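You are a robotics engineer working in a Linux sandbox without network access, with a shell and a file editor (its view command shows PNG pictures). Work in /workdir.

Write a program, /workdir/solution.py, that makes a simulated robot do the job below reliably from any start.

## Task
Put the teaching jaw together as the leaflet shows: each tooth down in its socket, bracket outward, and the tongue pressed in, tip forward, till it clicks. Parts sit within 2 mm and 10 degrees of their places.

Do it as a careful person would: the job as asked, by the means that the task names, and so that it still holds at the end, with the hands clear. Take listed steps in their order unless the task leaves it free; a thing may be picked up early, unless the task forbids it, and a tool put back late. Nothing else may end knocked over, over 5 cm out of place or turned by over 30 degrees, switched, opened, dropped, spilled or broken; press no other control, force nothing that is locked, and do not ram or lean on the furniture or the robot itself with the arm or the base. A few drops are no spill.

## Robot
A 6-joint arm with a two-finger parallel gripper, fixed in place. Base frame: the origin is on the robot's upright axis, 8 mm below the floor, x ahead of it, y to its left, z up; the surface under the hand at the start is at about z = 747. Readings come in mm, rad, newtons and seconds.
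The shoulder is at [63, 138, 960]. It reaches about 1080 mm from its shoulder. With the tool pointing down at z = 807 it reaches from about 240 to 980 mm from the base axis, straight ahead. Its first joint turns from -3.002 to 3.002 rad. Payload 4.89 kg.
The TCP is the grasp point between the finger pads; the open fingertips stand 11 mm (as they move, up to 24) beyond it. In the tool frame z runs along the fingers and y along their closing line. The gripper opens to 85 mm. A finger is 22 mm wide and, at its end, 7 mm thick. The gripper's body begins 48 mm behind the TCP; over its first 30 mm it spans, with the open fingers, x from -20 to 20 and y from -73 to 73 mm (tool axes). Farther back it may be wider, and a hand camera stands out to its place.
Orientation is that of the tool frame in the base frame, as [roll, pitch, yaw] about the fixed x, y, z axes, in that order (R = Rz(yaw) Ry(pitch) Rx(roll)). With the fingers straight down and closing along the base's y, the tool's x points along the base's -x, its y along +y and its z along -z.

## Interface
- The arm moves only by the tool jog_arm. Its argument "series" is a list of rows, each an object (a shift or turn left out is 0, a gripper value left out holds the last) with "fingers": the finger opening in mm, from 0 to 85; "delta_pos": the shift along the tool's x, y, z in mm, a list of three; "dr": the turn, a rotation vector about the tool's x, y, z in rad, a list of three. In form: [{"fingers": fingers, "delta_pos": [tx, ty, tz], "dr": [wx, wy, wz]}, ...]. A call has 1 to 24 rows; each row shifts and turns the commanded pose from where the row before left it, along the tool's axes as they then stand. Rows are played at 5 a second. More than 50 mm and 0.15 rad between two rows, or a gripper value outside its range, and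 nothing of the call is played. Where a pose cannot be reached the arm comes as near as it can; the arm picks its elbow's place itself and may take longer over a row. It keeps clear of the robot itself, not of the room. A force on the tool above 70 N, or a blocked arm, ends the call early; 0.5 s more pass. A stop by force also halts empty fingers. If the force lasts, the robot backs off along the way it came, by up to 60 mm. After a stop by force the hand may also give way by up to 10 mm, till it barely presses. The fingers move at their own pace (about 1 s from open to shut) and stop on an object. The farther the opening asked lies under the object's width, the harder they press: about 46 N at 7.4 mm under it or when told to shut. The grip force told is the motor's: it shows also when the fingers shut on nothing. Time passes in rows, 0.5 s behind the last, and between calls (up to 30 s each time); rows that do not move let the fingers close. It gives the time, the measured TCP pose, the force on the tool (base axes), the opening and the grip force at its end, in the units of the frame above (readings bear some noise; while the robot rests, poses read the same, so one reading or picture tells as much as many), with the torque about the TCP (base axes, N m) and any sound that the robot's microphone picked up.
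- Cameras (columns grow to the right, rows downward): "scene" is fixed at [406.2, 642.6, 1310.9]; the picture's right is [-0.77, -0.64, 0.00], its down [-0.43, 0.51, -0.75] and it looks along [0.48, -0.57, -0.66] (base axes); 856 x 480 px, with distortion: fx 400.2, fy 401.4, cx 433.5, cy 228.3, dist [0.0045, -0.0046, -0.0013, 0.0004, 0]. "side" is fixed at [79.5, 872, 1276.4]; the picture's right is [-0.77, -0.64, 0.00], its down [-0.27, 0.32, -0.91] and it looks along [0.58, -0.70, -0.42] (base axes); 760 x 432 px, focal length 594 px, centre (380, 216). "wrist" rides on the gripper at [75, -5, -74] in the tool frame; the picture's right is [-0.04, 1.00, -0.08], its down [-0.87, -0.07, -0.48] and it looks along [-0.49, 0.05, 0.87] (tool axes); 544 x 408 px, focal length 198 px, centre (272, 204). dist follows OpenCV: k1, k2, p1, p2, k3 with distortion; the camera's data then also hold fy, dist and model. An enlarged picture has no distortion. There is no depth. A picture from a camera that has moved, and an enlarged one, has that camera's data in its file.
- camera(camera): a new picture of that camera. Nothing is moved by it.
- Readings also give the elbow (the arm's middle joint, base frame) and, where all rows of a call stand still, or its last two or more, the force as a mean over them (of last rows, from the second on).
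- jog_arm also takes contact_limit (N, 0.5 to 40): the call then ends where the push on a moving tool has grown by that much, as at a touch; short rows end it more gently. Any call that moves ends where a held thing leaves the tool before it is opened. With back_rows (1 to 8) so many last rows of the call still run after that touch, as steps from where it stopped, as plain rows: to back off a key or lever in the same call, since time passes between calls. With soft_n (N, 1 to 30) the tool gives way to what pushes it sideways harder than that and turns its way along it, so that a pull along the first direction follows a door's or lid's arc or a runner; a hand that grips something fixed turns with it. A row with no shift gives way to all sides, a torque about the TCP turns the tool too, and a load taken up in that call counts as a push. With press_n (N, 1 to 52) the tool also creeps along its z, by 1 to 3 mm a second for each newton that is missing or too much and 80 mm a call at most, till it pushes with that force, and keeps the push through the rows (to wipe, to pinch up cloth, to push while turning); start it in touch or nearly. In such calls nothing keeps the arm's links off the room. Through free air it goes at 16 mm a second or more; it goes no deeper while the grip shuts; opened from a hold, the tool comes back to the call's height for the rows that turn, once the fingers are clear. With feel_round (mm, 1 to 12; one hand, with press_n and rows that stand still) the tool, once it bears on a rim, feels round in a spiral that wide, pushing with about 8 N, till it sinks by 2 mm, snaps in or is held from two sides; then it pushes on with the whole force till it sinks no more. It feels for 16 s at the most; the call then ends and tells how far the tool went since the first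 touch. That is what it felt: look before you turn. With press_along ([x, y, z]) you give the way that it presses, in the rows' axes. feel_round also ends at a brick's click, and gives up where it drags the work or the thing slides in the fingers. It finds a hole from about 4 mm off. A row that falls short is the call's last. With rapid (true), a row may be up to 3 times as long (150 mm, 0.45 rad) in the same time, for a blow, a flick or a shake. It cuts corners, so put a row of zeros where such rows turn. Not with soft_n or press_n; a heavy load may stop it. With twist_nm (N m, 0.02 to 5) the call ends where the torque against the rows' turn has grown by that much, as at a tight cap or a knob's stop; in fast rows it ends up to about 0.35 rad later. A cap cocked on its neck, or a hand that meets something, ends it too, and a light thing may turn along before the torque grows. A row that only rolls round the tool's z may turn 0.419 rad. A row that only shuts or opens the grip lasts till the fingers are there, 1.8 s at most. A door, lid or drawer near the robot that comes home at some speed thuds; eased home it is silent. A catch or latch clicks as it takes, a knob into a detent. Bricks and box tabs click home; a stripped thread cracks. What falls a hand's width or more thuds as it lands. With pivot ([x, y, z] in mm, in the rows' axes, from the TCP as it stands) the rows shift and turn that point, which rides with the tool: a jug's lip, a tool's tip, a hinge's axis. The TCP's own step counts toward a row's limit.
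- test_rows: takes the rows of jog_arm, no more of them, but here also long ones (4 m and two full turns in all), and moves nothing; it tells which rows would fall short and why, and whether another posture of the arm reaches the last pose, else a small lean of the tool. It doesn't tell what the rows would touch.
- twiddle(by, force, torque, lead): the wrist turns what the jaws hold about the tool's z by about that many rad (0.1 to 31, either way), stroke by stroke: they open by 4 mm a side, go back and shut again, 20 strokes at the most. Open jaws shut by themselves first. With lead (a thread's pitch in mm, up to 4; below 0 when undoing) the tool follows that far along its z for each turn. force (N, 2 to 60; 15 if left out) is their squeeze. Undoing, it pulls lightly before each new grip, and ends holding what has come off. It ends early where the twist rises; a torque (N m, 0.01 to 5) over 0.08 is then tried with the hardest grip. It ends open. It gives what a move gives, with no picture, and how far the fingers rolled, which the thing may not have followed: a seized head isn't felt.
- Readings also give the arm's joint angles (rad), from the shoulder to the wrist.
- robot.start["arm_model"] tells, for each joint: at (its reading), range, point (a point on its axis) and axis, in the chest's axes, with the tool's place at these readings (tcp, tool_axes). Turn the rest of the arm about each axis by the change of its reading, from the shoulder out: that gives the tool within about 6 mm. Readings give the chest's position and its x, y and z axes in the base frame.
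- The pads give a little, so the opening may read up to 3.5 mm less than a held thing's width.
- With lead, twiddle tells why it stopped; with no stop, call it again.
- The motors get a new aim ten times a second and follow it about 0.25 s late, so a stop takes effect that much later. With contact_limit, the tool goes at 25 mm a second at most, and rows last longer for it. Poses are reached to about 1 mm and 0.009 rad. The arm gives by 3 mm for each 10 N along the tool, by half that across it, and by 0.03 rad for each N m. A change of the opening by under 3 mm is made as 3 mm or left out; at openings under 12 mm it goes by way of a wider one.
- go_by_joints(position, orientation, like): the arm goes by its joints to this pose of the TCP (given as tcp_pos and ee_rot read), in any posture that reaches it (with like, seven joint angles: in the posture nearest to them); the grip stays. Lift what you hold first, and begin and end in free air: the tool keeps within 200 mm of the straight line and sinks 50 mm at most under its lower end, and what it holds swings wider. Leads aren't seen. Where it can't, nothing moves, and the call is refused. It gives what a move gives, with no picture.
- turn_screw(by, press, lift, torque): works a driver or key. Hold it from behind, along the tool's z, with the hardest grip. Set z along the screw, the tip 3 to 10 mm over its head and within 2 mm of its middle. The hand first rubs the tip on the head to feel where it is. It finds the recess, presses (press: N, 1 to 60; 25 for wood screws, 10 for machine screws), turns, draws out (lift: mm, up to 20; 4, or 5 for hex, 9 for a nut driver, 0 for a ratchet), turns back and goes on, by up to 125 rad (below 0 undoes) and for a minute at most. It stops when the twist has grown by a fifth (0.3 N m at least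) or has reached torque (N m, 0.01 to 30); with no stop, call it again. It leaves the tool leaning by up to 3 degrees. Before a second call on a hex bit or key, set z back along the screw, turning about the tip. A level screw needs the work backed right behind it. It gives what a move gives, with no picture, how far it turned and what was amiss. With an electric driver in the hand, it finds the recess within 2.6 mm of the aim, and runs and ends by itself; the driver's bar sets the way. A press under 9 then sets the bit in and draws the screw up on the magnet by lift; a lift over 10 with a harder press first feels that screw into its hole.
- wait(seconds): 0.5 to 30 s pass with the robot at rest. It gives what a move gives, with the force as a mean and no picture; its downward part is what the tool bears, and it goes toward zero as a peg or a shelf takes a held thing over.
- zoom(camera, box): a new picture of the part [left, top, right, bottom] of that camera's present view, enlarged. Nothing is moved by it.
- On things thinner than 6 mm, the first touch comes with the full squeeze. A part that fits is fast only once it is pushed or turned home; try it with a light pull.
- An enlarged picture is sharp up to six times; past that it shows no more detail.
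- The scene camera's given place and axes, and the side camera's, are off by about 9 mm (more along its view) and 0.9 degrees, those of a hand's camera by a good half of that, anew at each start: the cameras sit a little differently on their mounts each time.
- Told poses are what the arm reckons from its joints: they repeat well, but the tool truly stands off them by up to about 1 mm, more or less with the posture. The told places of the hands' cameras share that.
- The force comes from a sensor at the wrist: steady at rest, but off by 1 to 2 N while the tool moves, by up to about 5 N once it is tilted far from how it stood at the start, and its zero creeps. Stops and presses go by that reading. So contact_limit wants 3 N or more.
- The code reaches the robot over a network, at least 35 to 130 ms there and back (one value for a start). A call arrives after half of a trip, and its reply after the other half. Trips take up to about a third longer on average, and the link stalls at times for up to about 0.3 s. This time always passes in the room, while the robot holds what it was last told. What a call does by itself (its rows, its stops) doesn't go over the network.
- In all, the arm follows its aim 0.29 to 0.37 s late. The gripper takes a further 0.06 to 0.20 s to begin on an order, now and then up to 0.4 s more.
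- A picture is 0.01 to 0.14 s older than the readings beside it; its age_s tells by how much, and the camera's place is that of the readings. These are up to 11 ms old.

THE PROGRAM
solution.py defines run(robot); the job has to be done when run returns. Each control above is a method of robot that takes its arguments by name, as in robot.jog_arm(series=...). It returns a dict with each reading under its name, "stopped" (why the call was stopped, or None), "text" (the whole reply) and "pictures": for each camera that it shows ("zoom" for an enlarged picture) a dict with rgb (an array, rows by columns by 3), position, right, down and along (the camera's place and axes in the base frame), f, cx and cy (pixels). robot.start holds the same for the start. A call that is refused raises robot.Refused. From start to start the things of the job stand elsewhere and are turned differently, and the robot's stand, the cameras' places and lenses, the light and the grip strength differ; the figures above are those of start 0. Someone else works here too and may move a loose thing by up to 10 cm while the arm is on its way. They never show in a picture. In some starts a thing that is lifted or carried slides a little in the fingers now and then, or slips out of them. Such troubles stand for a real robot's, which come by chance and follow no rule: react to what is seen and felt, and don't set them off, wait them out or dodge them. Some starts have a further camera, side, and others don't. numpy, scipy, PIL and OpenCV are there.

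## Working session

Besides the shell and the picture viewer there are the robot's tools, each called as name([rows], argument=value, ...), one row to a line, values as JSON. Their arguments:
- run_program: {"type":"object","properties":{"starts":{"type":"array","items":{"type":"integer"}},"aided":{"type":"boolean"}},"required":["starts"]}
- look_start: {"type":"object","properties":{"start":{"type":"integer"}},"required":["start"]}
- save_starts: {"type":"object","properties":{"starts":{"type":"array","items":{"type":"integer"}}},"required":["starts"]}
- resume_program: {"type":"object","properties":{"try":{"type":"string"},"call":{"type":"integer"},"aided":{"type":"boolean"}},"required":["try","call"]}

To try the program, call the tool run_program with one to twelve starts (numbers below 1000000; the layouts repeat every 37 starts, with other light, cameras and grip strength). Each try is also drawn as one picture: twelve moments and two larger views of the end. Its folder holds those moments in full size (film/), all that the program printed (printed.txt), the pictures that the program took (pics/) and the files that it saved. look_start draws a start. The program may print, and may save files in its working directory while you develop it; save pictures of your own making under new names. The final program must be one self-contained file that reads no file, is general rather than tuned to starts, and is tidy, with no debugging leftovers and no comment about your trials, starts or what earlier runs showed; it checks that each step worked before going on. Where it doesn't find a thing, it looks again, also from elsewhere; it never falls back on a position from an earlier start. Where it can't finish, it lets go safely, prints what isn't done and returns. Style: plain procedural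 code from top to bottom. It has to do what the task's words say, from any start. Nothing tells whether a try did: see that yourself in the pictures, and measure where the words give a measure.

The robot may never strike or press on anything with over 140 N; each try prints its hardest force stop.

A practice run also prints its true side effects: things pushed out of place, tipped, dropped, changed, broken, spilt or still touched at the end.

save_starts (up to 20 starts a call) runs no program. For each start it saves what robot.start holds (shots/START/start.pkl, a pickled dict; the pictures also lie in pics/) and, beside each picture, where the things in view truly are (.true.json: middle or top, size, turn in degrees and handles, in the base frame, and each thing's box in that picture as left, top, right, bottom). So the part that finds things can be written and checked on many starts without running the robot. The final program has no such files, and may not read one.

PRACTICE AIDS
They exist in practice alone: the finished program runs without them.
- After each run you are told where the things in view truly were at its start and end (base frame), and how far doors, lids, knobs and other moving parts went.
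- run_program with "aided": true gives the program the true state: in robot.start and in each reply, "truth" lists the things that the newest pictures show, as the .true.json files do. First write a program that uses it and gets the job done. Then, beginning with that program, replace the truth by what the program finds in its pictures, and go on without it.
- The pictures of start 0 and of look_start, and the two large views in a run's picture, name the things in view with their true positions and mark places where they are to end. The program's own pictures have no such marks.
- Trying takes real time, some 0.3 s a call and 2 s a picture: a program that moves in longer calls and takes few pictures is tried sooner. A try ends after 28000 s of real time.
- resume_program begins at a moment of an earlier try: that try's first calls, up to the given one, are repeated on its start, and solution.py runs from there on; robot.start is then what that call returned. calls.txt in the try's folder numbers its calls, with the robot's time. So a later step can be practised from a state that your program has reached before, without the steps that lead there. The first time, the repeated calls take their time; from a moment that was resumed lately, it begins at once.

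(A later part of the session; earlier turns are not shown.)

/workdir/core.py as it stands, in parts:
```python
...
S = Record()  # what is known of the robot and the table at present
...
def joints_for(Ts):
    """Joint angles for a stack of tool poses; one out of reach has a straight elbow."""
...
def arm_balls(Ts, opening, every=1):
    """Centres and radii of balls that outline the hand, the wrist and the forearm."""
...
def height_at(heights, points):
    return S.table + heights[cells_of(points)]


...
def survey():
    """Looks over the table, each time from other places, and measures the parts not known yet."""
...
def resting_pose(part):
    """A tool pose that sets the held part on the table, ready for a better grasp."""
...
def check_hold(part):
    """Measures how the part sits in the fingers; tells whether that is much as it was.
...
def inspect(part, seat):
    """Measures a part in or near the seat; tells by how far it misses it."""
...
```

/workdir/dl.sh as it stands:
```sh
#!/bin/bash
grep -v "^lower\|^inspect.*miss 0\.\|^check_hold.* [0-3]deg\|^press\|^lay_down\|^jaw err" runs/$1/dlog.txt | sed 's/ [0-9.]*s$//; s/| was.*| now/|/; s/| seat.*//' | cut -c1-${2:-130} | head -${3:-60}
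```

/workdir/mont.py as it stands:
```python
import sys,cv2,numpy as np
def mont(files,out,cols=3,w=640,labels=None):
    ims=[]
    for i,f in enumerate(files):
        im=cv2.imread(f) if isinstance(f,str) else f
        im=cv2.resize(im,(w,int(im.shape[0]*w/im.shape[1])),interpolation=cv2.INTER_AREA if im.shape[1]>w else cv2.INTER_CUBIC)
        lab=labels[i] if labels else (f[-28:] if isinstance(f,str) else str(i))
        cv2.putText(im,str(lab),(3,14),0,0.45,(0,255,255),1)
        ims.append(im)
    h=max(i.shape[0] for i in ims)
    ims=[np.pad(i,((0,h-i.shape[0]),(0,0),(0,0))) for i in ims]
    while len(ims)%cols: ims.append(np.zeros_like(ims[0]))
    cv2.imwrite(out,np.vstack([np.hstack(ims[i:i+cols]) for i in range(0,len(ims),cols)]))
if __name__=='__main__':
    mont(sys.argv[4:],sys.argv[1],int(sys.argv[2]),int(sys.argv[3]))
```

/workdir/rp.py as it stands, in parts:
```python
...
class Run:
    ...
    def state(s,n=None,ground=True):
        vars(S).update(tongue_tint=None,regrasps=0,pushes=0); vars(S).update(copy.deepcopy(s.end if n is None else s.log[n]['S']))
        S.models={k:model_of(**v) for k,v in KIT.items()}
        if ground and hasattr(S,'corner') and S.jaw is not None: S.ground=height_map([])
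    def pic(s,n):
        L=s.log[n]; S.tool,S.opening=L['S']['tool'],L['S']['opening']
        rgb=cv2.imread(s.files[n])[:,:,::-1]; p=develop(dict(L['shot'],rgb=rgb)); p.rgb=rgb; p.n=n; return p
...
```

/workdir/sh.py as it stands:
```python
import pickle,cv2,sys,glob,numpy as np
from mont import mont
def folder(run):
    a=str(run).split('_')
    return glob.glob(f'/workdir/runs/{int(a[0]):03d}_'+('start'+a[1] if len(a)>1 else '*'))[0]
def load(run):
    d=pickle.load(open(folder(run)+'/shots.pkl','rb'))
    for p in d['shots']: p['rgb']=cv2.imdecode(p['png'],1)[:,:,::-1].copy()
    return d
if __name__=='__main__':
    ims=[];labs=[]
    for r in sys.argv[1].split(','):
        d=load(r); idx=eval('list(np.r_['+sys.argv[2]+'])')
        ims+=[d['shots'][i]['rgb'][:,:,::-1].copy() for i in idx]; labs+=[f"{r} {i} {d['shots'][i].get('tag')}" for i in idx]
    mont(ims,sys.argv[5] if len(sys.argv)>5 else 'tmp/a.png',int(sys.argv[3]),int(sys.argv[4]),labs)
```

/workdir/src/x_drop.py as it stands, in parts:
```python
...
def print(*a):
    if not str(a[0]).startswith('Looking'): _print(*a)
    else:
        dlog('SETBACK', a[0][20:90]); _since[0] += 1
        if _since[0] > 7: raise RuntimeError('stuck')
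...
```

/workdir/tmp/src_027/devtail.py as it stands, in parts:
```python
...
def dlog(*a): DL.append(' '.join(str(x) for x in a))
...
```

```bash
cd /workdir; cat > dl2.sh <<'EOF'
#!/bin/bash
# condensed log from the first line that matches $2
grep -v "^lower\|^inspect.*miss 0\.\|^check_hold.* [0-3]deg\|^press\|^jaw err\|^survey.*0, 0, 0, 0, 0, 0\|ident.*None\|^  ! " runs/$1/dlog.txt | sed -n "/$2/,\$p" | sed 's/ [0-9.]*s$//; s/| was.*| now/|/; s/| seat.*//; s/\.[0-9]\([] ]\)/\1/g; s/\[ */[/g; s/  */ /g; s/ y\[.*at/ at/; s/best_//; s/ c[0-9]* #/ #/' | cut -c1-${3:-110} | head -${4:-60}
EOF
chmod +x dl2.sh; for s in 26 30 7 31; do echo == $s; grep "SETBACK\|^lay_down\|best_push" runs/028_start$s/dlog.txt | sed 's/SETBACK //; s/ c[0-9]* #/ #/; s/ done.*//; s/ lean.*//; s/stopped in row//; s/the held thing//; s/; the.*//' | cut -c1-40 | tr '\n' '|'; echo; done; grep TRAVEL runs/028*/dlog.txt | head -3
```

```text
== 26
 TEST DROP 7.|  1:  left the tool|  8:  left the tool| TEST DROP 11.|best_push #162|best_push #165| the hand met something on its way to th| TEST DROP 2.|best_push #214| no loose premolar was found.| no loose premolar was found.| no loose premolar was found.|best_push #304 None 0.3s| the hand cannot get at a loose premolar|lay_down #315| TEST DROP 14.| TEST DROP 17.| TEST DROP 5.| TEST DROP 0.| TEST DROP 16.|lay_down #418|lay_down #423|  10:  left the tool|lay_down #439|lay_down #444|lay_down #449|lay_down #454|lay_down #459|lay_down #464|lay_down #469|  9:  left the tool|lay_down #486|  5:  left the tool|lay_down #502|lay_down #507|lay_down #512|lay_down #517|lay_down #522|lay_down #527|  14:  left the tool|lay_down #544|lay_down #549|lay_down #554|lay_down #559|lay_down #564|  7:  left the tool|lay_down #583|lay_down #588| TEST DROP 8.|lay_down #604|lay_down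 #609|lay_down #614|lay_down #619|lay_down #624|lay_down #629|lay_down #634|lay_down #639|lay_down #644|lay_down #649|lay_down #654|lay_down #659|lay_down #664|  5:  left the tool|lay_down #681|lay_down #686|lay_down #691|lay_down #696| the hand met something over the table.| the arm fell 184 mm short of its aim.| the arm fell 184 mm short of its aim.| the arm fell 184 mm short of its aim.| the arm fell 184 mm short of its aim.| the arm fell 184 mm short of its aim.|
== 30
 TEST DROP 3.|best_push #77| the small molar did not go home.|  4:  left the tool| TEST DROP 13.| TEST DROP 14.| the arm fell 16 mm short of its aim.|best_push #160| TEST DROP 13.| the premolar did not go home.| TEST DROP 7.|lay_down #230| TEST DROP 0.| TEST DROP 12.|lay_down #275| TEST DROP 1.| TEST DROP 8.|lay_down #329|  4:  left the tool|  3:  left the tool|lay_down #356|lay_down #361|  6:  left the tool|lay_down #377| TEST DROP 3.|lay_down #393|lay_down #398|lay_down #403|  7:  left the tool|lay_down #420|lay_down #425|lay_down #430|lay_down #435| the arm fell 35 mm short of its aim.|lay_down #441|  3:  left the tool|lay_down #464|lay_down #469|lay_down #474|lay_down #479|  6:  left the tool|lay_down #495|lay_down #500|lay_down #505|  6:  left the tool|lay_down #521|lay_down #526|lay_down #531|lay_down #536| the arm fell 32 mm short of its aim.|lay_down #554|lay_down #559|lay_down #564|lay_down #569|lay_down #574|lay_down #579|lay_down #584|lay_down #589|lay_down #594|  6:  left the tool|
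== 7
 TEST DROP 6.| TEST DROP 23.|lay_down #104| TEST DROP 6.|  24:  left the tool| TEST DROP 2.| TEST DROP 1.|best_push #200|lay_down #204|lay_down #209| TEST DROP 4.|lay_down #243|lay_down #248|lay_down #253|lay_down #258|lay_down #263|lay_down #268|lay_down #273| TEST DROP 17.|best_push #288|  1:  left the tool|lay_down #303|lay_down #308|lay_down #313|lay_down #318|lay_down #323|lay_down #328|lay_down #333|lay_down #338|lay_down #343| the arm fell 94 mm short of its aim.|lay_down #360|lay_down #365|lay_down #370|lay_down #375|lay_down #380|lay_down #385|lay_down #390|lay_down #395|lay_down #400|lay_down #405|lay_down #410|lay_down #415|lay_down #420|lay_down #425|lay_down #430|lay_down #435|lay_down #440|lay_down #445|lay_down #450|lay_down #455|lay_down #460|lay_down #465|lay_down #470|lay_down #475|lay_down #480|lay_down #485|lay_down #490|lay_down #495|lay_down #500|lay_down #505|lay_down #510|lay_down #515| TEST DROP 9.| TEST DROP 4.|lay_down #548|lay_down #553|lay_down #558|lay_down #563|lay_down #568|lay_down #573|lay_down #578| TEST DROP 4.|lay_down #594|lay_down #599|lay_down #604|lay_down #609|lay_down #614|lay_down #619|lay_down #624|lay_down #629|lay_down #634|lay_down #639|lay_down #644|lay_down #649|lay_down #654|lay_down #659|lay_down #664|lay_down #669|lay_down #674|lay_down #679|lay_down #684|lay_down #689|lay_down #694|lay_down #699|lay_down #704|lay_down #709|lay_down #714|lay_down #719|lay_down #724|lay_down #729|lay_down #734|lay_down #739|lay_down #744|lay_down #749|lay_down #754|lay_down #759|lay_down #764|lay_down #769|lay_down #774|lay_down #779| the arm fell 28 mm short of its aim.|lay_down #785|lay_down #797|lay_down #802|lay_down #807|lay_down #812|
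== 31
 TEST DROP 1.| TEST DROP 4.|lay_down #107| TEST DROP 9.| TEST DROP 0.|best_push #179| the fingers missed the incisor.| TEST DROP 8.|lay_down #220| TEST DROP 11.|lay_down #248| TEST DROP 4.|lay_down #264|lay_down #269|lay_down #274|lay_down #279|lay_down #284|lay_down #289|lay_down #294|lay_down #299|lay_down #304|lay_down #309|lay_down #314|lay_down #319|lay_down #324|lay_down #329|lay_down #334|lay_down #339|lay_down #344|lay_down #349|lay_down #354|lay_down #359|lay_down #364| TEST DROP 8.|lay_down #380|lay_down #385|lay_down #390|lay_down #395|lay_down #400|lay_down #405|lay_down #410|lay_down #415|lay_down #420|lay_down #425|lay_down #430|lay_down #435|lay_down #440|lay_down #445|lay_down #450|lay_down #455|lay_down #460|lay_down #465|lay_down #470|lay_down #475|lay_down #480|lay_down #485|lay_down #490|lay_down #495|lay_down #500|lay_down #505|lay_down #510|lay_down #515|lay_down #520|lay_down #525|lay_down #530|lay_down #535|lay_down #540|lay_down #545|lay_down #550|lay_down #555|lay_down #560|lay_down #565|lay_down #570|lay_down #575|lay_down #580|lay_down #585|lay_down #590|lay_down #595|lay_down #600|lay_down #605|lay_down #610|lay_down #615|lay_down #620|lay_down #625|lay_down #630|lay_down #635| TEST DROP 23.|lay_down #651| TEST DROP 9.|lay_down #667|lay_down #672|lay_down #677|lay_down #682|lay_down #687|lay_down #692|lay_down #697|lay_down #702|lay_down #707|lay_down #712|lay_down #717|lay_down #722|lay_down #727|lay_down #732|lay_down #737|lay_down #742|lay_down #747|lay_down #752|lay_down #757|lay_down #762|lay_down #767|lay_down #772|lay_down #777| TEST DROP 3.|lay_down #793|lay_down #798|best_push #802|
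runs/028_start26/dlog.txt:  TRAVEL [[0.8, 0.98, 1.77, 3.41, 2.7, -1.63], [0.4, 0.74, 1.15, 1.87, 1.79, -1.49], [0.8, 0.98, 1.77, 3.42, 2.7, -1.63]] 13 "time: 4807.3\ntcp_pos: [570.8, 405.2, 814.7]\nee_rot: [-2.098, -0.843, -1.646]\nforce: [-2.9, -1.7, -5.6]\nmoment: [-0.26, -0.76, 0.22]\nopening: 59.7\ngripper_force: 0.1\njoint angles: [0.801, 0.983, 0.0, 1.766, 3.416, 2.7, -1.632]\nelbow: [300.9, 259.0, 1196.0]\nout of reach, approached as far as the arm can: row 1 (row 1: the arm would meet the robot's body; short by 27.0 mm and 0.0 rad)\njoints allow a turn about the tool's z of: [2.269, 0.0]\nchest position: [-0.1, 0.0, 960.0]\nchest axes: [[1.0, 0.0, 0.0], [0.0, 1.0, 0.0], [0.0, 0.0, 1.0]]\nhardest press of base, trunk or arm so far: 70 N\nstops so far: 1" [0.801, 0.983, 0.0, 1.766, 3.416, 2.7, -1.632]
runs/028_start26/dlog.txt:  TRAVEL [[0.8, 0.98, 1.77, 3.42, 2.7, -1.63], [0.4, 0.74, 1.15, 1.87, 1.79, -1.49], [0.8, 0.98, 1.77, 3.42, 2.7, -1.63]] 13 "time: 4810.8\ntcp_pos: [570.8, 405.2, 814.7]\nee_rot: [-2.098, -0.843, -1.646]\nforce: [-3.1, -1.8, -5.5]\nmoment: [-0.25, -0.74, 0.23]\nopening: 59.7\ngripper_force: 0.2\njoint angles: [0.801, 0.983, 0.0, 1.766, 3.416, 2.7, -1.632]\nelbow: [300.9, 259.0, 1196.0]\nout of reach, approached as far as the arm can: row 1 (row 1: the arm would meet the robot's body; short by 28.0 mm and 0.0 rad)\njoints allow a turn about the tool's z of: [2.269, 0.0]\nchest position: [-0.1, 0.0, 960.0]\nchest axes: [[1.0, 0.0, 0.0], [0.0, 1.0, 0.0], [0.0, 0.0, 1.0]]\nhardest press of base, trunk or arm so far: 70 N\nstops so far: 1" [0.801, 0.983, 0.0, 1.766, 3.416, 2.7, -1.632]
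runs/028_start26/dlog.txt:  TRAVEL [[0.8, 0.98, 1.77, 3.42, 2.7, -1.63], [0.4, 0.74, 1.15, 1.87, 1.79, -1.49], [0.8, 0.98, 1.77, 3.42, 2.7, -1.63]] 13 "time: 4814.4\ntcp_pos: [570.8, 405.2, 814.7]\nee_rot: [-2.098, -0.843, -1.646]\nforce: [-2.9, -1.7, -5.3]\nmoment: [-0.24, -0.72, 0.21]\nopening: 59.7\ngripper_force: 0.0\njoint angles: [0.801, 0.983, 0.0, 1.766, 3.416, 2.7, -1.632]\nelbow: [300.9, 259.0, 1196.0]\nout of reach, approached as far as the arm can: row 1 (row 1: the arm would meet the robot's body; short by 28.0 mm and 0.0 rad)\njoints allow a turn about the tool's z of: [2.269, 0.0]\nchest position: [-0.1, 0.0, 960.0]\nchest axes: [[1.0, 0.0, 0.0], [0.0, 1.0, 0.0], [0.0, 0.0, 1.0]]\nhardest press of base, trunk or arm so far: 70 N\nstops so far: 1" [0.801, 0.983, 0.0, 1.766, 3.416, 2.7, -1.632]
```

```bash
cd /workdir && sed -i 's/s\/ y\\\[.\*at\/ at\/; //' dl2.sh; grep -v "^lower\|^press\|^survey" runs/028_start31/dlog.txt | sed -n '/#248/,$p' | sed 's/ [0-9.]*s$//; s/| was.*| now/|/; s/  */ /g' | cut -c1-150 | head -42
```

```text
insert c709 #248 seat None lean 0 rel False
 ident #249 [488.2 307.6 771.5] tongue 0.93 d[-0.8 0.9 1.6] tilt 1/0 yaw 0
lay_down c709 #248 done
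best_grasp c723 #252 tongue [486.2 309. 766. ] tilt 1: cost 0.4 lean 0 w 53.2 +14 y[ 1. 0. -0.] z[-0. 0. -1.] at [-0.1 7.1 2.3]
 ! insert c730 #253 TEST DROP 4
SETBACK TEST DROP 4.
 ident #260 [509.7 370.5 751.7] tongue 0.90 d[-1.6 1.7 0.2] tilt 171/174 
best_grasp c753 #263 tongue [509.3 370.3 754.8] tilt 172: cost 16.4 lean 0 w 53.6 +14 y[-1. -0. -0.1] z[-0.1 0.1 1. ] at [-2.2 7.8 26.7]
insert c760 #264 seat None lean 0 rel False
 ident #265 [531.5 428. 780.5] tongue 0.90 d[-1.1 0.8 0.4] tilt 174/174 
lay_down c760 #264 done
best_grasp c773 #268 tongue [554.3 414. 755.1] tilt 174: cost 24.4 lean 0 w 53.4 +14 y[-1. 0. -0.1] z[-0.1 0. 1. ] at [-1.5 7.5 26.2]
insert c779 #269 seat None lean 0 rel False
 ident #270 [526.5 200. 778.4] tongue 0.91 d[-0.4 1.4 0.3] tilt 174/174 
lay_down c779 #269 done
best_grasp c793 #273 tongue [520.6 160.9 754.9] tilt 174: cost 32.4 lean 0 w 53.4 +14 y[-1. 0. -0.1] z[-0.1 0. 1. ] at [-1.4 7.4 26.2]
insert c799 #274 seat None lean 0 rel False
 ident #275 [525.5 199.3 778.5] tongue 0.91 d[-1.2 1.4 0.5] tilt 174/174 
lay_down c799 #274 done
best_grasp c813 #278 tongue [523.8 154.9 755.1] tilt 175: cost 40.4 lean 0 w 53.3 +14 y[-1. 0. -0.1] z[-0.1 0. 1. ] at [-1. 7.2 22.4]
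insert c819 #279 seat None lean 0 rel False
 ident #280 [526.8 200.1 778.1] tongue 0.90 d[-1. 1.6 0.2] tilt 174/174 
lay_down c819 #279 done
best_grasp c833 #283 tongue [514.4 176.4 754.8] tilt 174: cost 48.4 lean 0 w 53.3 +14 y[-1. -0. -0.1] z[-0.1 0. 1. ] at [-1.4 7.6 26.3]
insert c839 #284 seat None lean 0 rel False
 ident #285 [526.1 200. 778.5] tongue 0.91 d[-0.2 1.2 0.3] tilt 173/174 
lay_down c839 #284 done
best_grasp c853 #288 tongue [511. 172.7 754.9] tilt 174: cost 56.4 lean 0 w 53.4 +14 y[-1. 0. -0.1] z[-0.1 0. 1. ] at [-1.6 7.6 26.3]
insert c859 #289 seat None lean 0 rel False
 ident #290 [526.2 199.9 777.8] tongue 0.92 d[-0.7 2.1 0.4] tilt 174/174 
lay_down c859 #289 done
best_grasp c873 #293 tongue [518.3 159.7 755. ] tilt 175: cost 64.4 lean 0 w 53.3 +14 y[ 1. -0. 0.1] z[-0.1 0. 1. ] at [-1. 7.2 22.4]
insert c880 #294 seat None lean 0 rel False
 ident #295 [536.2 428.6 783.1] tongue 0.75 d[0.8 1.3 3.3] tilt 34/34 
lay_down c880 #294 done
best_grasp c893 #298 tongue [451.6 353.1 766.9] tilt 35: cost 73.5 lean 0 w 51.5 +14 y[-0.8 0. 0.6] z[-0.6 -0.1 -0.8] at [-5.2 6.1 2.3]
insert c900 #299 seat None lean 0 rel False
 ident #300 [521.1 153. 772.6] tongue 0.93 d[-0. 1.5 1.5] tilt 35/34 
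lay_down c900 #299 done
best_grasp c915 #303 tongue [535.5 152.4 765.1] tilt 35: cost 81.6 lean 11 w 51.3 +14 y[ 0.8 0. -0.6] z[-0.6 -0.2 -0.8] at [-8.7 1.8 -2.3]
insert c922 #304 seat None lean 11 rel False
 ident #305 [532.4 186.4 777.9] tongue 0.94 d[-0.2 2. 1.6] tilt 34/34 
```

```bash
cd /workdir && grep -h -B2 TRAVEL runs/028_start{30,7}/dlog.txt | sed 's/"time.*elbow: //; s/joints allow.*chest axes//; s/out of reach, approached as far as the arm can//' | cut -c1-420; grep -B6 -m1 TRAVEL runs/028_start26/dlog.txt | cut -c1-200; sed -n '2135,2142p' runs/028_start26/calls.txt | cut -c1-250; grep -h -B3 -A1 "fell" runs/025_start9/dlog.txt | cut -c1-200
```

```text
  ! insert c336 #133 TEST DROP 14
SETBACK  TEST DROP 14.
  TRAVEL [[-0.01, -0.27, 2.5, 1.94, 1.29, -2.63], [0.66, -0.48, 2.7, 2.37, 1.63, -0.89], [0.55, -0.45, 2.67, 2.3, 1.57, -1.16]] 12 [-102.1, -92.0, 1341.9]\n: row 9 (row 9: the arm would meet the robot's body; short by 4.0 mm and 0.052 rad)\n: [[1.0, 0.0, 0.0], [0.0, 1.0, 0.0], [0.0, 0.0, 1.0]]" [0.553, -0.452, 0.0, 2.665, 2.3, 1.571, -1.157]
--
best_grasp c1287 #439 tongue [470.  438.8 762.6] tilt 173: cost 120.4 lean 0 w 54.9 +14 y[ 1.  -0.   0.1] z[-0.1  0.   1. ] at [-1.8  7.5 27.1] 2.9s
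insert c1294 #440 seat None lean 0 rel False 0.7s
  TRAVEL [[0.46, 0.07, 1.79, 2.03, 1.71, -2.5], [0.95, 0.82, 1.45, 1.82, 2.75, -1.74], [0.91, 0.74, 1.48, 1.83, 2.66, -1.81]] 13 [229.1, 230.0, 1275.1]\n: row 11 (row 11: the arm would meet the robot's body; short by 27.0 mm and 0.105 rad)\n: [[1.0, 0.0001, 0.0], [-0.0001, 1.0, 0.0], [0.0, 0.0, 1.0]]" [0.913, 0.737, 0.0, 1.48, 1.829, 2.663, -1.805]
--
best_grasp c1631 #540 tongue [484.  447.7 762.5] tilt 172: cost 232.4 lean 0 w 55.0 +14 y[ 1.  -0.   0.1] z[-0.1  0.   1. ] at [-0.8  7.2 16.7] 1.6s
insert c1638 #541 seat None lean 0 rel False 0.5s
  TRAVEL [[0.46, 0.07, 1.79, 2.03, 1.7, -2.51], [0.97, 0.83, 1.41, 1.75, 2.74, -1.7], [0.93, 0.76, 1.44, 1.76, 2.67, -1.75]] 13 [227.1, 238.0, 1269.0]\n: row 11 (row 11: the arm would meet the robot's body; short by 24.0 mm and 0.087 rad)\n: [[1.0, 0.0001, 0.0], [-0.0001, 1.0, 0.0], [0.0, 0.0, 1.0]]" [0.934, 0.756, 0.0, 1.438, 1.759, 2.672, -1.756]
  ! lay_down c1638 #541 the arm fell 32 mm short of its aim
SETBACK  the arm fell 32 mm short of its aim.
  TRAVEL [[0.53, 0.22, 1.58, 1.83, 1.78, -1.72], [0.78, 0.47, 2.11, 2.06, 2.73, -1.67], [0.77, 0.43, 2.07, 2.02, 2.68, -1.68]] 13 [181.8, 127.0, 1347.0]\n: row 11 (row 11: the arm would meet the robot's body; short by 8.0 mm and 0.07 rad)\n: [[1.0, 0.0, -0.0001], [0.0, 1.0, 0.0], [0.0001, 0.0, 1.0]]" [0.768, 0.428, 0.0, 2.068, 2.014, 2.677, -1.674]
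--
insert c1091 #348 seat None lean 0 rel False 0.7s
lower c1095 #349 short 4.4 F[-2.4  0.5 -2.6] 0.0s
  TRAVEL [[0.86, 0.91, 2.02, 3.47, 2.72, -1.51], [0.38, 0.56, 1.5, 1.69, 1.4, -1.97], [0.86, 0.53, 2.07, 3.14, 2.72, -1.51]] 24 [195.0, 168.2, 1325.8]\n: row 6 (row 6: the arm would meet the robot's body; short by 17.0 mm and 0.0 rad)\n: [[1.0, 0.0, 0.0], [0.0, 1.0, 0.0], [0.0, 0.0, 1.0]]\nhardest press of base, trunk or arm so far: 57 N" [0.859, 0.531, 0.0, 2.068, 3.14, 2.723, -1.504]
--
best_grasp c2757 #783 tongue [438.6 175.2 756.7] tilt 177: cost 760.4 lean 0 w 49.6 +14 y[-1. -0.  0.] z[0. 0. 1.] at [ 0.3  7.2 17.1] 1.9s
insert c2763 #784 seat None lean 0 rel False 0.6s
  TRAVEL [[0.21, -0.0, 1.88, 2.09, 1.51, 2.87], [0.84, 0.69, 1.81, 2.32, 2.78, -2.03], [0.79, 0.61, 1.82, 2.29, 2.68, -1.66]] 21 [226.0, 177.9, 1307.9]\n: row 17 (row 17: the arm would meet the robot's body; short by 7.0 mm and 0.14 rad)\n: [[1.0, 0.0, 0.0], [0.0, 1.0, 0.0], [0.0, 0.0, 1.0]]\nhardest press of base, trunk or arm so far: 57 N" [0.792, 0.611, 0.0, 1.819, 2.292, 2.684, -1.656]
insert c2126 #701 seat None lean 0 rel False 0.6s
lower c2131 #702 short 21.4 F[-1.1 -2.9 -7.4] 0.0s
  ! lay_down c2126 #701 the hand met something over the table
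SETBACK  the hand met something over the table.
lower c2138 #703 short 4.8 F[-2.9 -1.9 -6.8] 0.0s
  ! lay_down c2133 #702 stopped in row 1: the arm was blocked (forearm on something outside); the commanded pose is now the measured one
  TRAVEL [[0.8, 0.98, 1.77, 3.41, 2.7, -1.63], [0.4, 0.74, 1.15, 1.87, 1.79, -1.49], [0.8, 0.98, 1.77, 3.42, 2.7, -1.63]] 13 "time: 4807.3\ntcp_pos: [570.8, 405.2, 814.7]\nee_rot: [-2.098, -0.843, -1.
2135 4786.0 s zoom
2136 4792.3 s jog_arm
2137 4796.5 s jog_arm
2138 4800.2 s jog_arm
2139 4802.2 s jog_arm
2140 4803.6 s jog_arm
2141 4805.1 s jog_arm
2142 4806.3 s jog_arm
insert c330 #118 seat 5 lean 1 rel [0.4 0.2 5.4] 0deg 0.5s
inspect c339 #120 miss 0.4 score 0.75 [ 0.4 -0.1  0.4] 2deg | seen  d[-0.5  0.2  0.4] tilt 2/0 yaw 1 | seat  d[-1.  -0.2 -0. ] tilt 0/0 yaw 1 0.2s
best_grasp c345 #123 incisor [705.2 583.2 739.7] tilt 82: cost 3.2 lean 65 w 19.9 +14 y[0.  1.  0.2] z[ 0.3  0.2 -0.9] at [-4.3  0.2  3.8] 1.2s
  ! pick c345 #123 the arm fell short of its aim
  ident #130 [715.7 579.8 742.9] incisor 0.82  d[0.2 1.1 0.1] tilt 82/83  0.4s
```

```bash
cd /workdir && ls runs/028_start26/film/ && python3 - <<'EOF'
import cv2,glob
f=sorted(glob.glob('/workdir/runs/028_start26/film/*'))
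im=cv2.imread('/workdir/runs/028_start26/film.png'); print(im.shape); cv2.imwrite('/workdir/tmp/a.png',im[int(im.shape[0]*0.58):])
EOF
```

```text
00_0s.png
01_87s.png
02_246s.png
03_488s.png
04_847s.png
05_1173s.png
06_1796s.png
07_2457s.png
08_3020s.png
09_3526s.png
10_4338s.png
11_4823s.png
(1000, 1280, 3)
```

View /workdir/tmp/a.png

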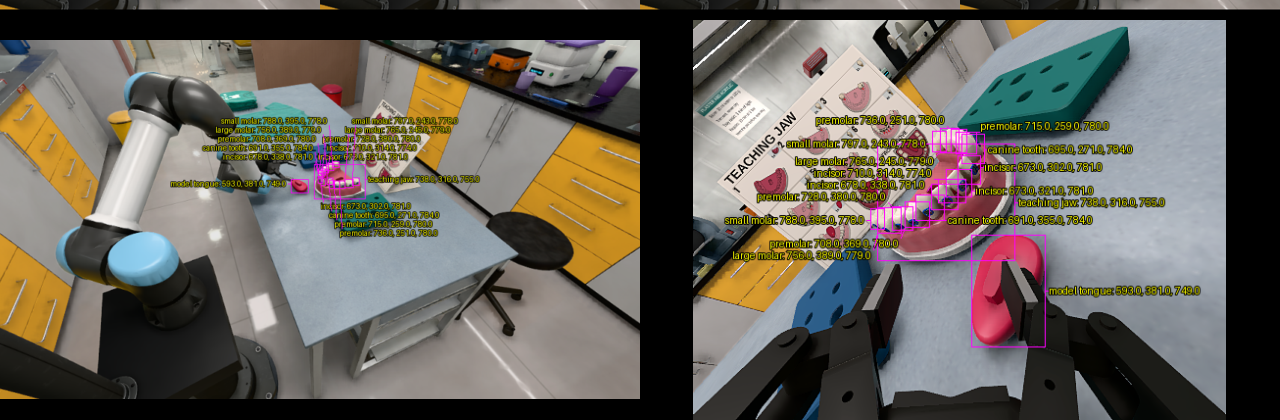

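```bash
cd /workdir && cat > o6.py <<'EOF'
from rp import *
import os
Q=[]
for d in sorted(glob.glob('runs/0*_start*')):
    a=os.path.basename(d); k=int(a[:3])
    if k<18 or not os.path.exists(d+'/log.pkl'): continue
    r=Run('%d_%s'%(k,a.split('start')[1])); r.state(None,False)
    for n,L in enumerate(r.log):
        Q.append((joints_for(L['S']['tool'][None])[0],a,n,L['who'][-3]))
q=np.array([x[0] for x in Q]); print(q.min(0),q.max(0))
for j,sg in ((4,-1),(4,1),(3,-1),(3,1),(2,-1)):
    print('joint',j+1)
    for i in np.argsort(sg*q[:,j])[:16 if (j,sg)==(4,-1) else 6]: print('  ',*Q[i])
EOF
python3 o6.py; python3 - <<'EOF'
import cv2,glob
im=cv2.imread('/workdir/runs/028_start26/film/11_4823s.png'); print(im.shape); h,w=im.shape[:2]
cv2.imwrite('/workdir/tmp/a.png',cv2.resize(im[int(h*.1):int(h*.55),int(w*.25):int(w*.6)],None,fx=3.5*856/w,fy=3.5*856/w,interpolation=cv2.INTER_CUBIC))
EOF
```

```text
[-1.9  -0.9   0.    0.37  0.45 -3.  ] [1.35 1.52 2.74 4.16 2.8  3.01]
joint 5
   [0.59 0.84 1.5  2.06 2.8  2.05] 019_start28 136 check_hold
   [0.59 0.84 1.5  2.06 2.8  2.05] 019_start28 137 g
   [0.64 0.72 1.56 1.72 2.76 2.35] 026_start18 124 check_hold
   [0.64 0.72 1.56 1.72 2.76 2.35] 026_start18 125 g
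   [ 0.83  0.76  1.72  2.37  2.71 -1.45] 018_start3 144 pick
   [ 0.83  0.61  2.    2.46  2.7  -1.4 ] 028_start31 224 pick
   [ 0.74  0.87  1.35  1.89  2.7  -1.05] 025_start4 128 check_hold
   [ 0.74  0.87  1.35  1.89  2.7  -1.05] 025_start4 129 g
   [ 0.78  0.82  1.53  2.07  2.69 -1.25] 026_start24 135 pick
   [ 0.69  0.53  2.1   2.35  2.69 -1.26] 028_start7 219 pick
   [ 0.84  1.22  0.86  2.37  2.68 -1.86] 025_start9 133 pick
   [ 0.77  0.73  1.47  1.38  2.66 -0.51] 026_start22 133 g
   [ 0.77  0.73  1.47  1.38  2.66 -0.51] 026_start22 132 check_hold
   [ 0.83  0.83  1.76  3.02  2.66 -2.04] 027_start32 136 pick
   [0.64 0.71 1.61 2.08 2.64 2.24] 025_start5 136 check_hold
   [0.64 0.71 1.61 2.08 2.64 2.24] 025_start5 137 g
joint 5
   [-0.43  0.64  2.27  3.16  0.45  1.83] 019_start28 129 pick
   [-0.02  0.59  1.91  2.    0.49  1.02] 026_start19 167 pick
   [-0.26  0.42  2.19  2.01  0.54  0.89] 026_start19 177 pick
   [0.11 0.52 2.07 2.53 0.62 1.5 ] 020_start15 18 pick
   [-0.09  0.48  2.29  2.84  0.62  1.67] 028_start26 319 pick
   [0.11 0.52 2.06 2.5  0.62 1.47] 023_start15 18 pick
joint 4
   [-0.03  0.62  2.61  4.16  1.77 -2.99] 025_start10 142 pick
   [0.3  0.76 2.11 4.03 2.08 0.21] 027_start34 93 check_hold
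   [0.3  0.76 2.11 4.03 2.08 0.21] 027_start34 94 g
   [-0.2   0.59  2.54  4.01  1.18  2.84] 025_start8 140 pick
   [0.13 0.63 2.48 4.   1.15 2.82] 019_start15 96 pick
   [-0.02  0.66  2.4   3.95  1.16  2.83] 025_start1 131 pick
joint 4
   [0.36 1.29 0.32 0.37 1.65 0.17] 026_start23 131 g
   [0.36 1.29 0.32 0.37 1.65 0.17] 026_start23 130 check_hold
   [ 0.33  1.27  0.29  0.49  1.28 -2.59] 027_start6 147 check_hold
   [ 0.33  1.27  0.29  0.49  1.28 -2.59] 027_start6 148 g
   [0.52 1.26 0.3  0.5  1.71 0.12] 027_start6 131 g
   [0.52 1.26 0.3  0.5  1.71 0.12] 027_start6 130 check_hold
joint 3
   [ 0.23 -0.2   2.74  2.92  1.65 -0.12] 019_start36 281 close_looks
   [-0.27 -0.68  2.74  2.18  1.57 -0.01] 026_start25 58 close_looks
   [-0.86 -0.23  2.74  2.88  1.37  0.04] 020_start15 352 close_looks
   [-0.59  0.47  2.73  3.68  0.71  2.17] 026_start23 120 pick
   [ 0.2  -0.3   2.73  2.73  1.68  0.18] 025_start5 58 close_looks
   [ 0.21 -0.2   2.73  2.83  1.69  0.18] 019_start33 40 close_looks
(400, 640, 3)
```

View /workdir/tmp/a.png

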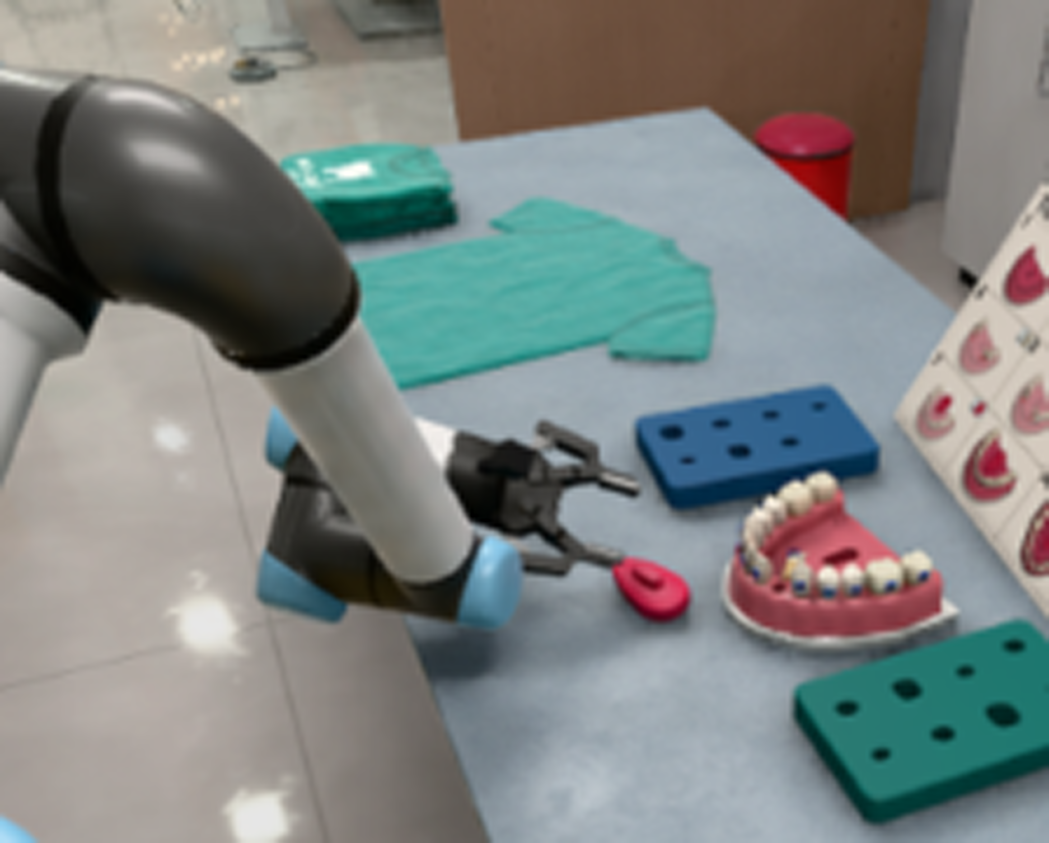

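```bash
cd /workdir && cat > o7.py <<'EOF'
from rp import *
import core
for name,ns in (('28_26',[697,702,703]),('28_7',[349])):
    r=Run(name)
    for n,L in enumerate(r.log):
        if 'free_place' in L['who'] and (n+1 in ns or n in ns):
            r.state(n); p=r.pic(n); core.look=lambda *a,**k:p
            T=resting_pose(S.held); c,rad=arm_balls(T[None],S.opening)
            print(name,n,joints_for(T[None])[0],T[:3,3],'arm heights',c[0,-8:,2]-S.table,'ground',height_at(S.ground,c[0,-8:])-S.table,c[0,-5,:2])
EOF
python3 o7.py; grep -n "lower.*short" runs/028_start7/dlog.txt | sed -n '1,400p' | awk '{print $5}' | sort -g | tail -5
```

```text
28_26 696 [-0.57  0.65  2.54  3.2   0.59 -0.33] [528.29  98.43 774.49] arm heights [176.3  176.3  176.3  176.3  231.24 286.18 356.1  175.95] ground [0. 0. 0. 0. 0. 0. 0. 0.] [ 255.62 -137.17]
28_26 701 [-0.6   1.14  2.54  4.28  0.43  2.87] [529.61 107.31 773.67] arm heights [ 69.57  69.57  69.57  69.57 116.9  164.22 224.45  55.34] ground [0. 0. 0. 0. 0. 0. 0. 0.] [ 208.42 -113.4 ]
28_26 702 [ 0.8   1.06  1.74  3.45  2.69 -1.63] [570.62 404.18 773.67] arm heights [ 65.85  65.85  65.85  65.85 117.71 169.58 235.58  50.68] ground [0. 0. 0. 0. 0. 0. 0. 0.] [417.7  353.24]
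28_7 348 [ 0.79  0.99  1.97  3.62  2.69 -1.64] [518.51 347.66 786.75] arm heights [ 65.29  65.29  65.29  65.29 119.38 173.47 242.32  49.98] ground [0. 0. 0. 0. 0. 0. 0. 0.] [365.2  296.82]
1.8
1.9
3.2
4.4
14.3
```

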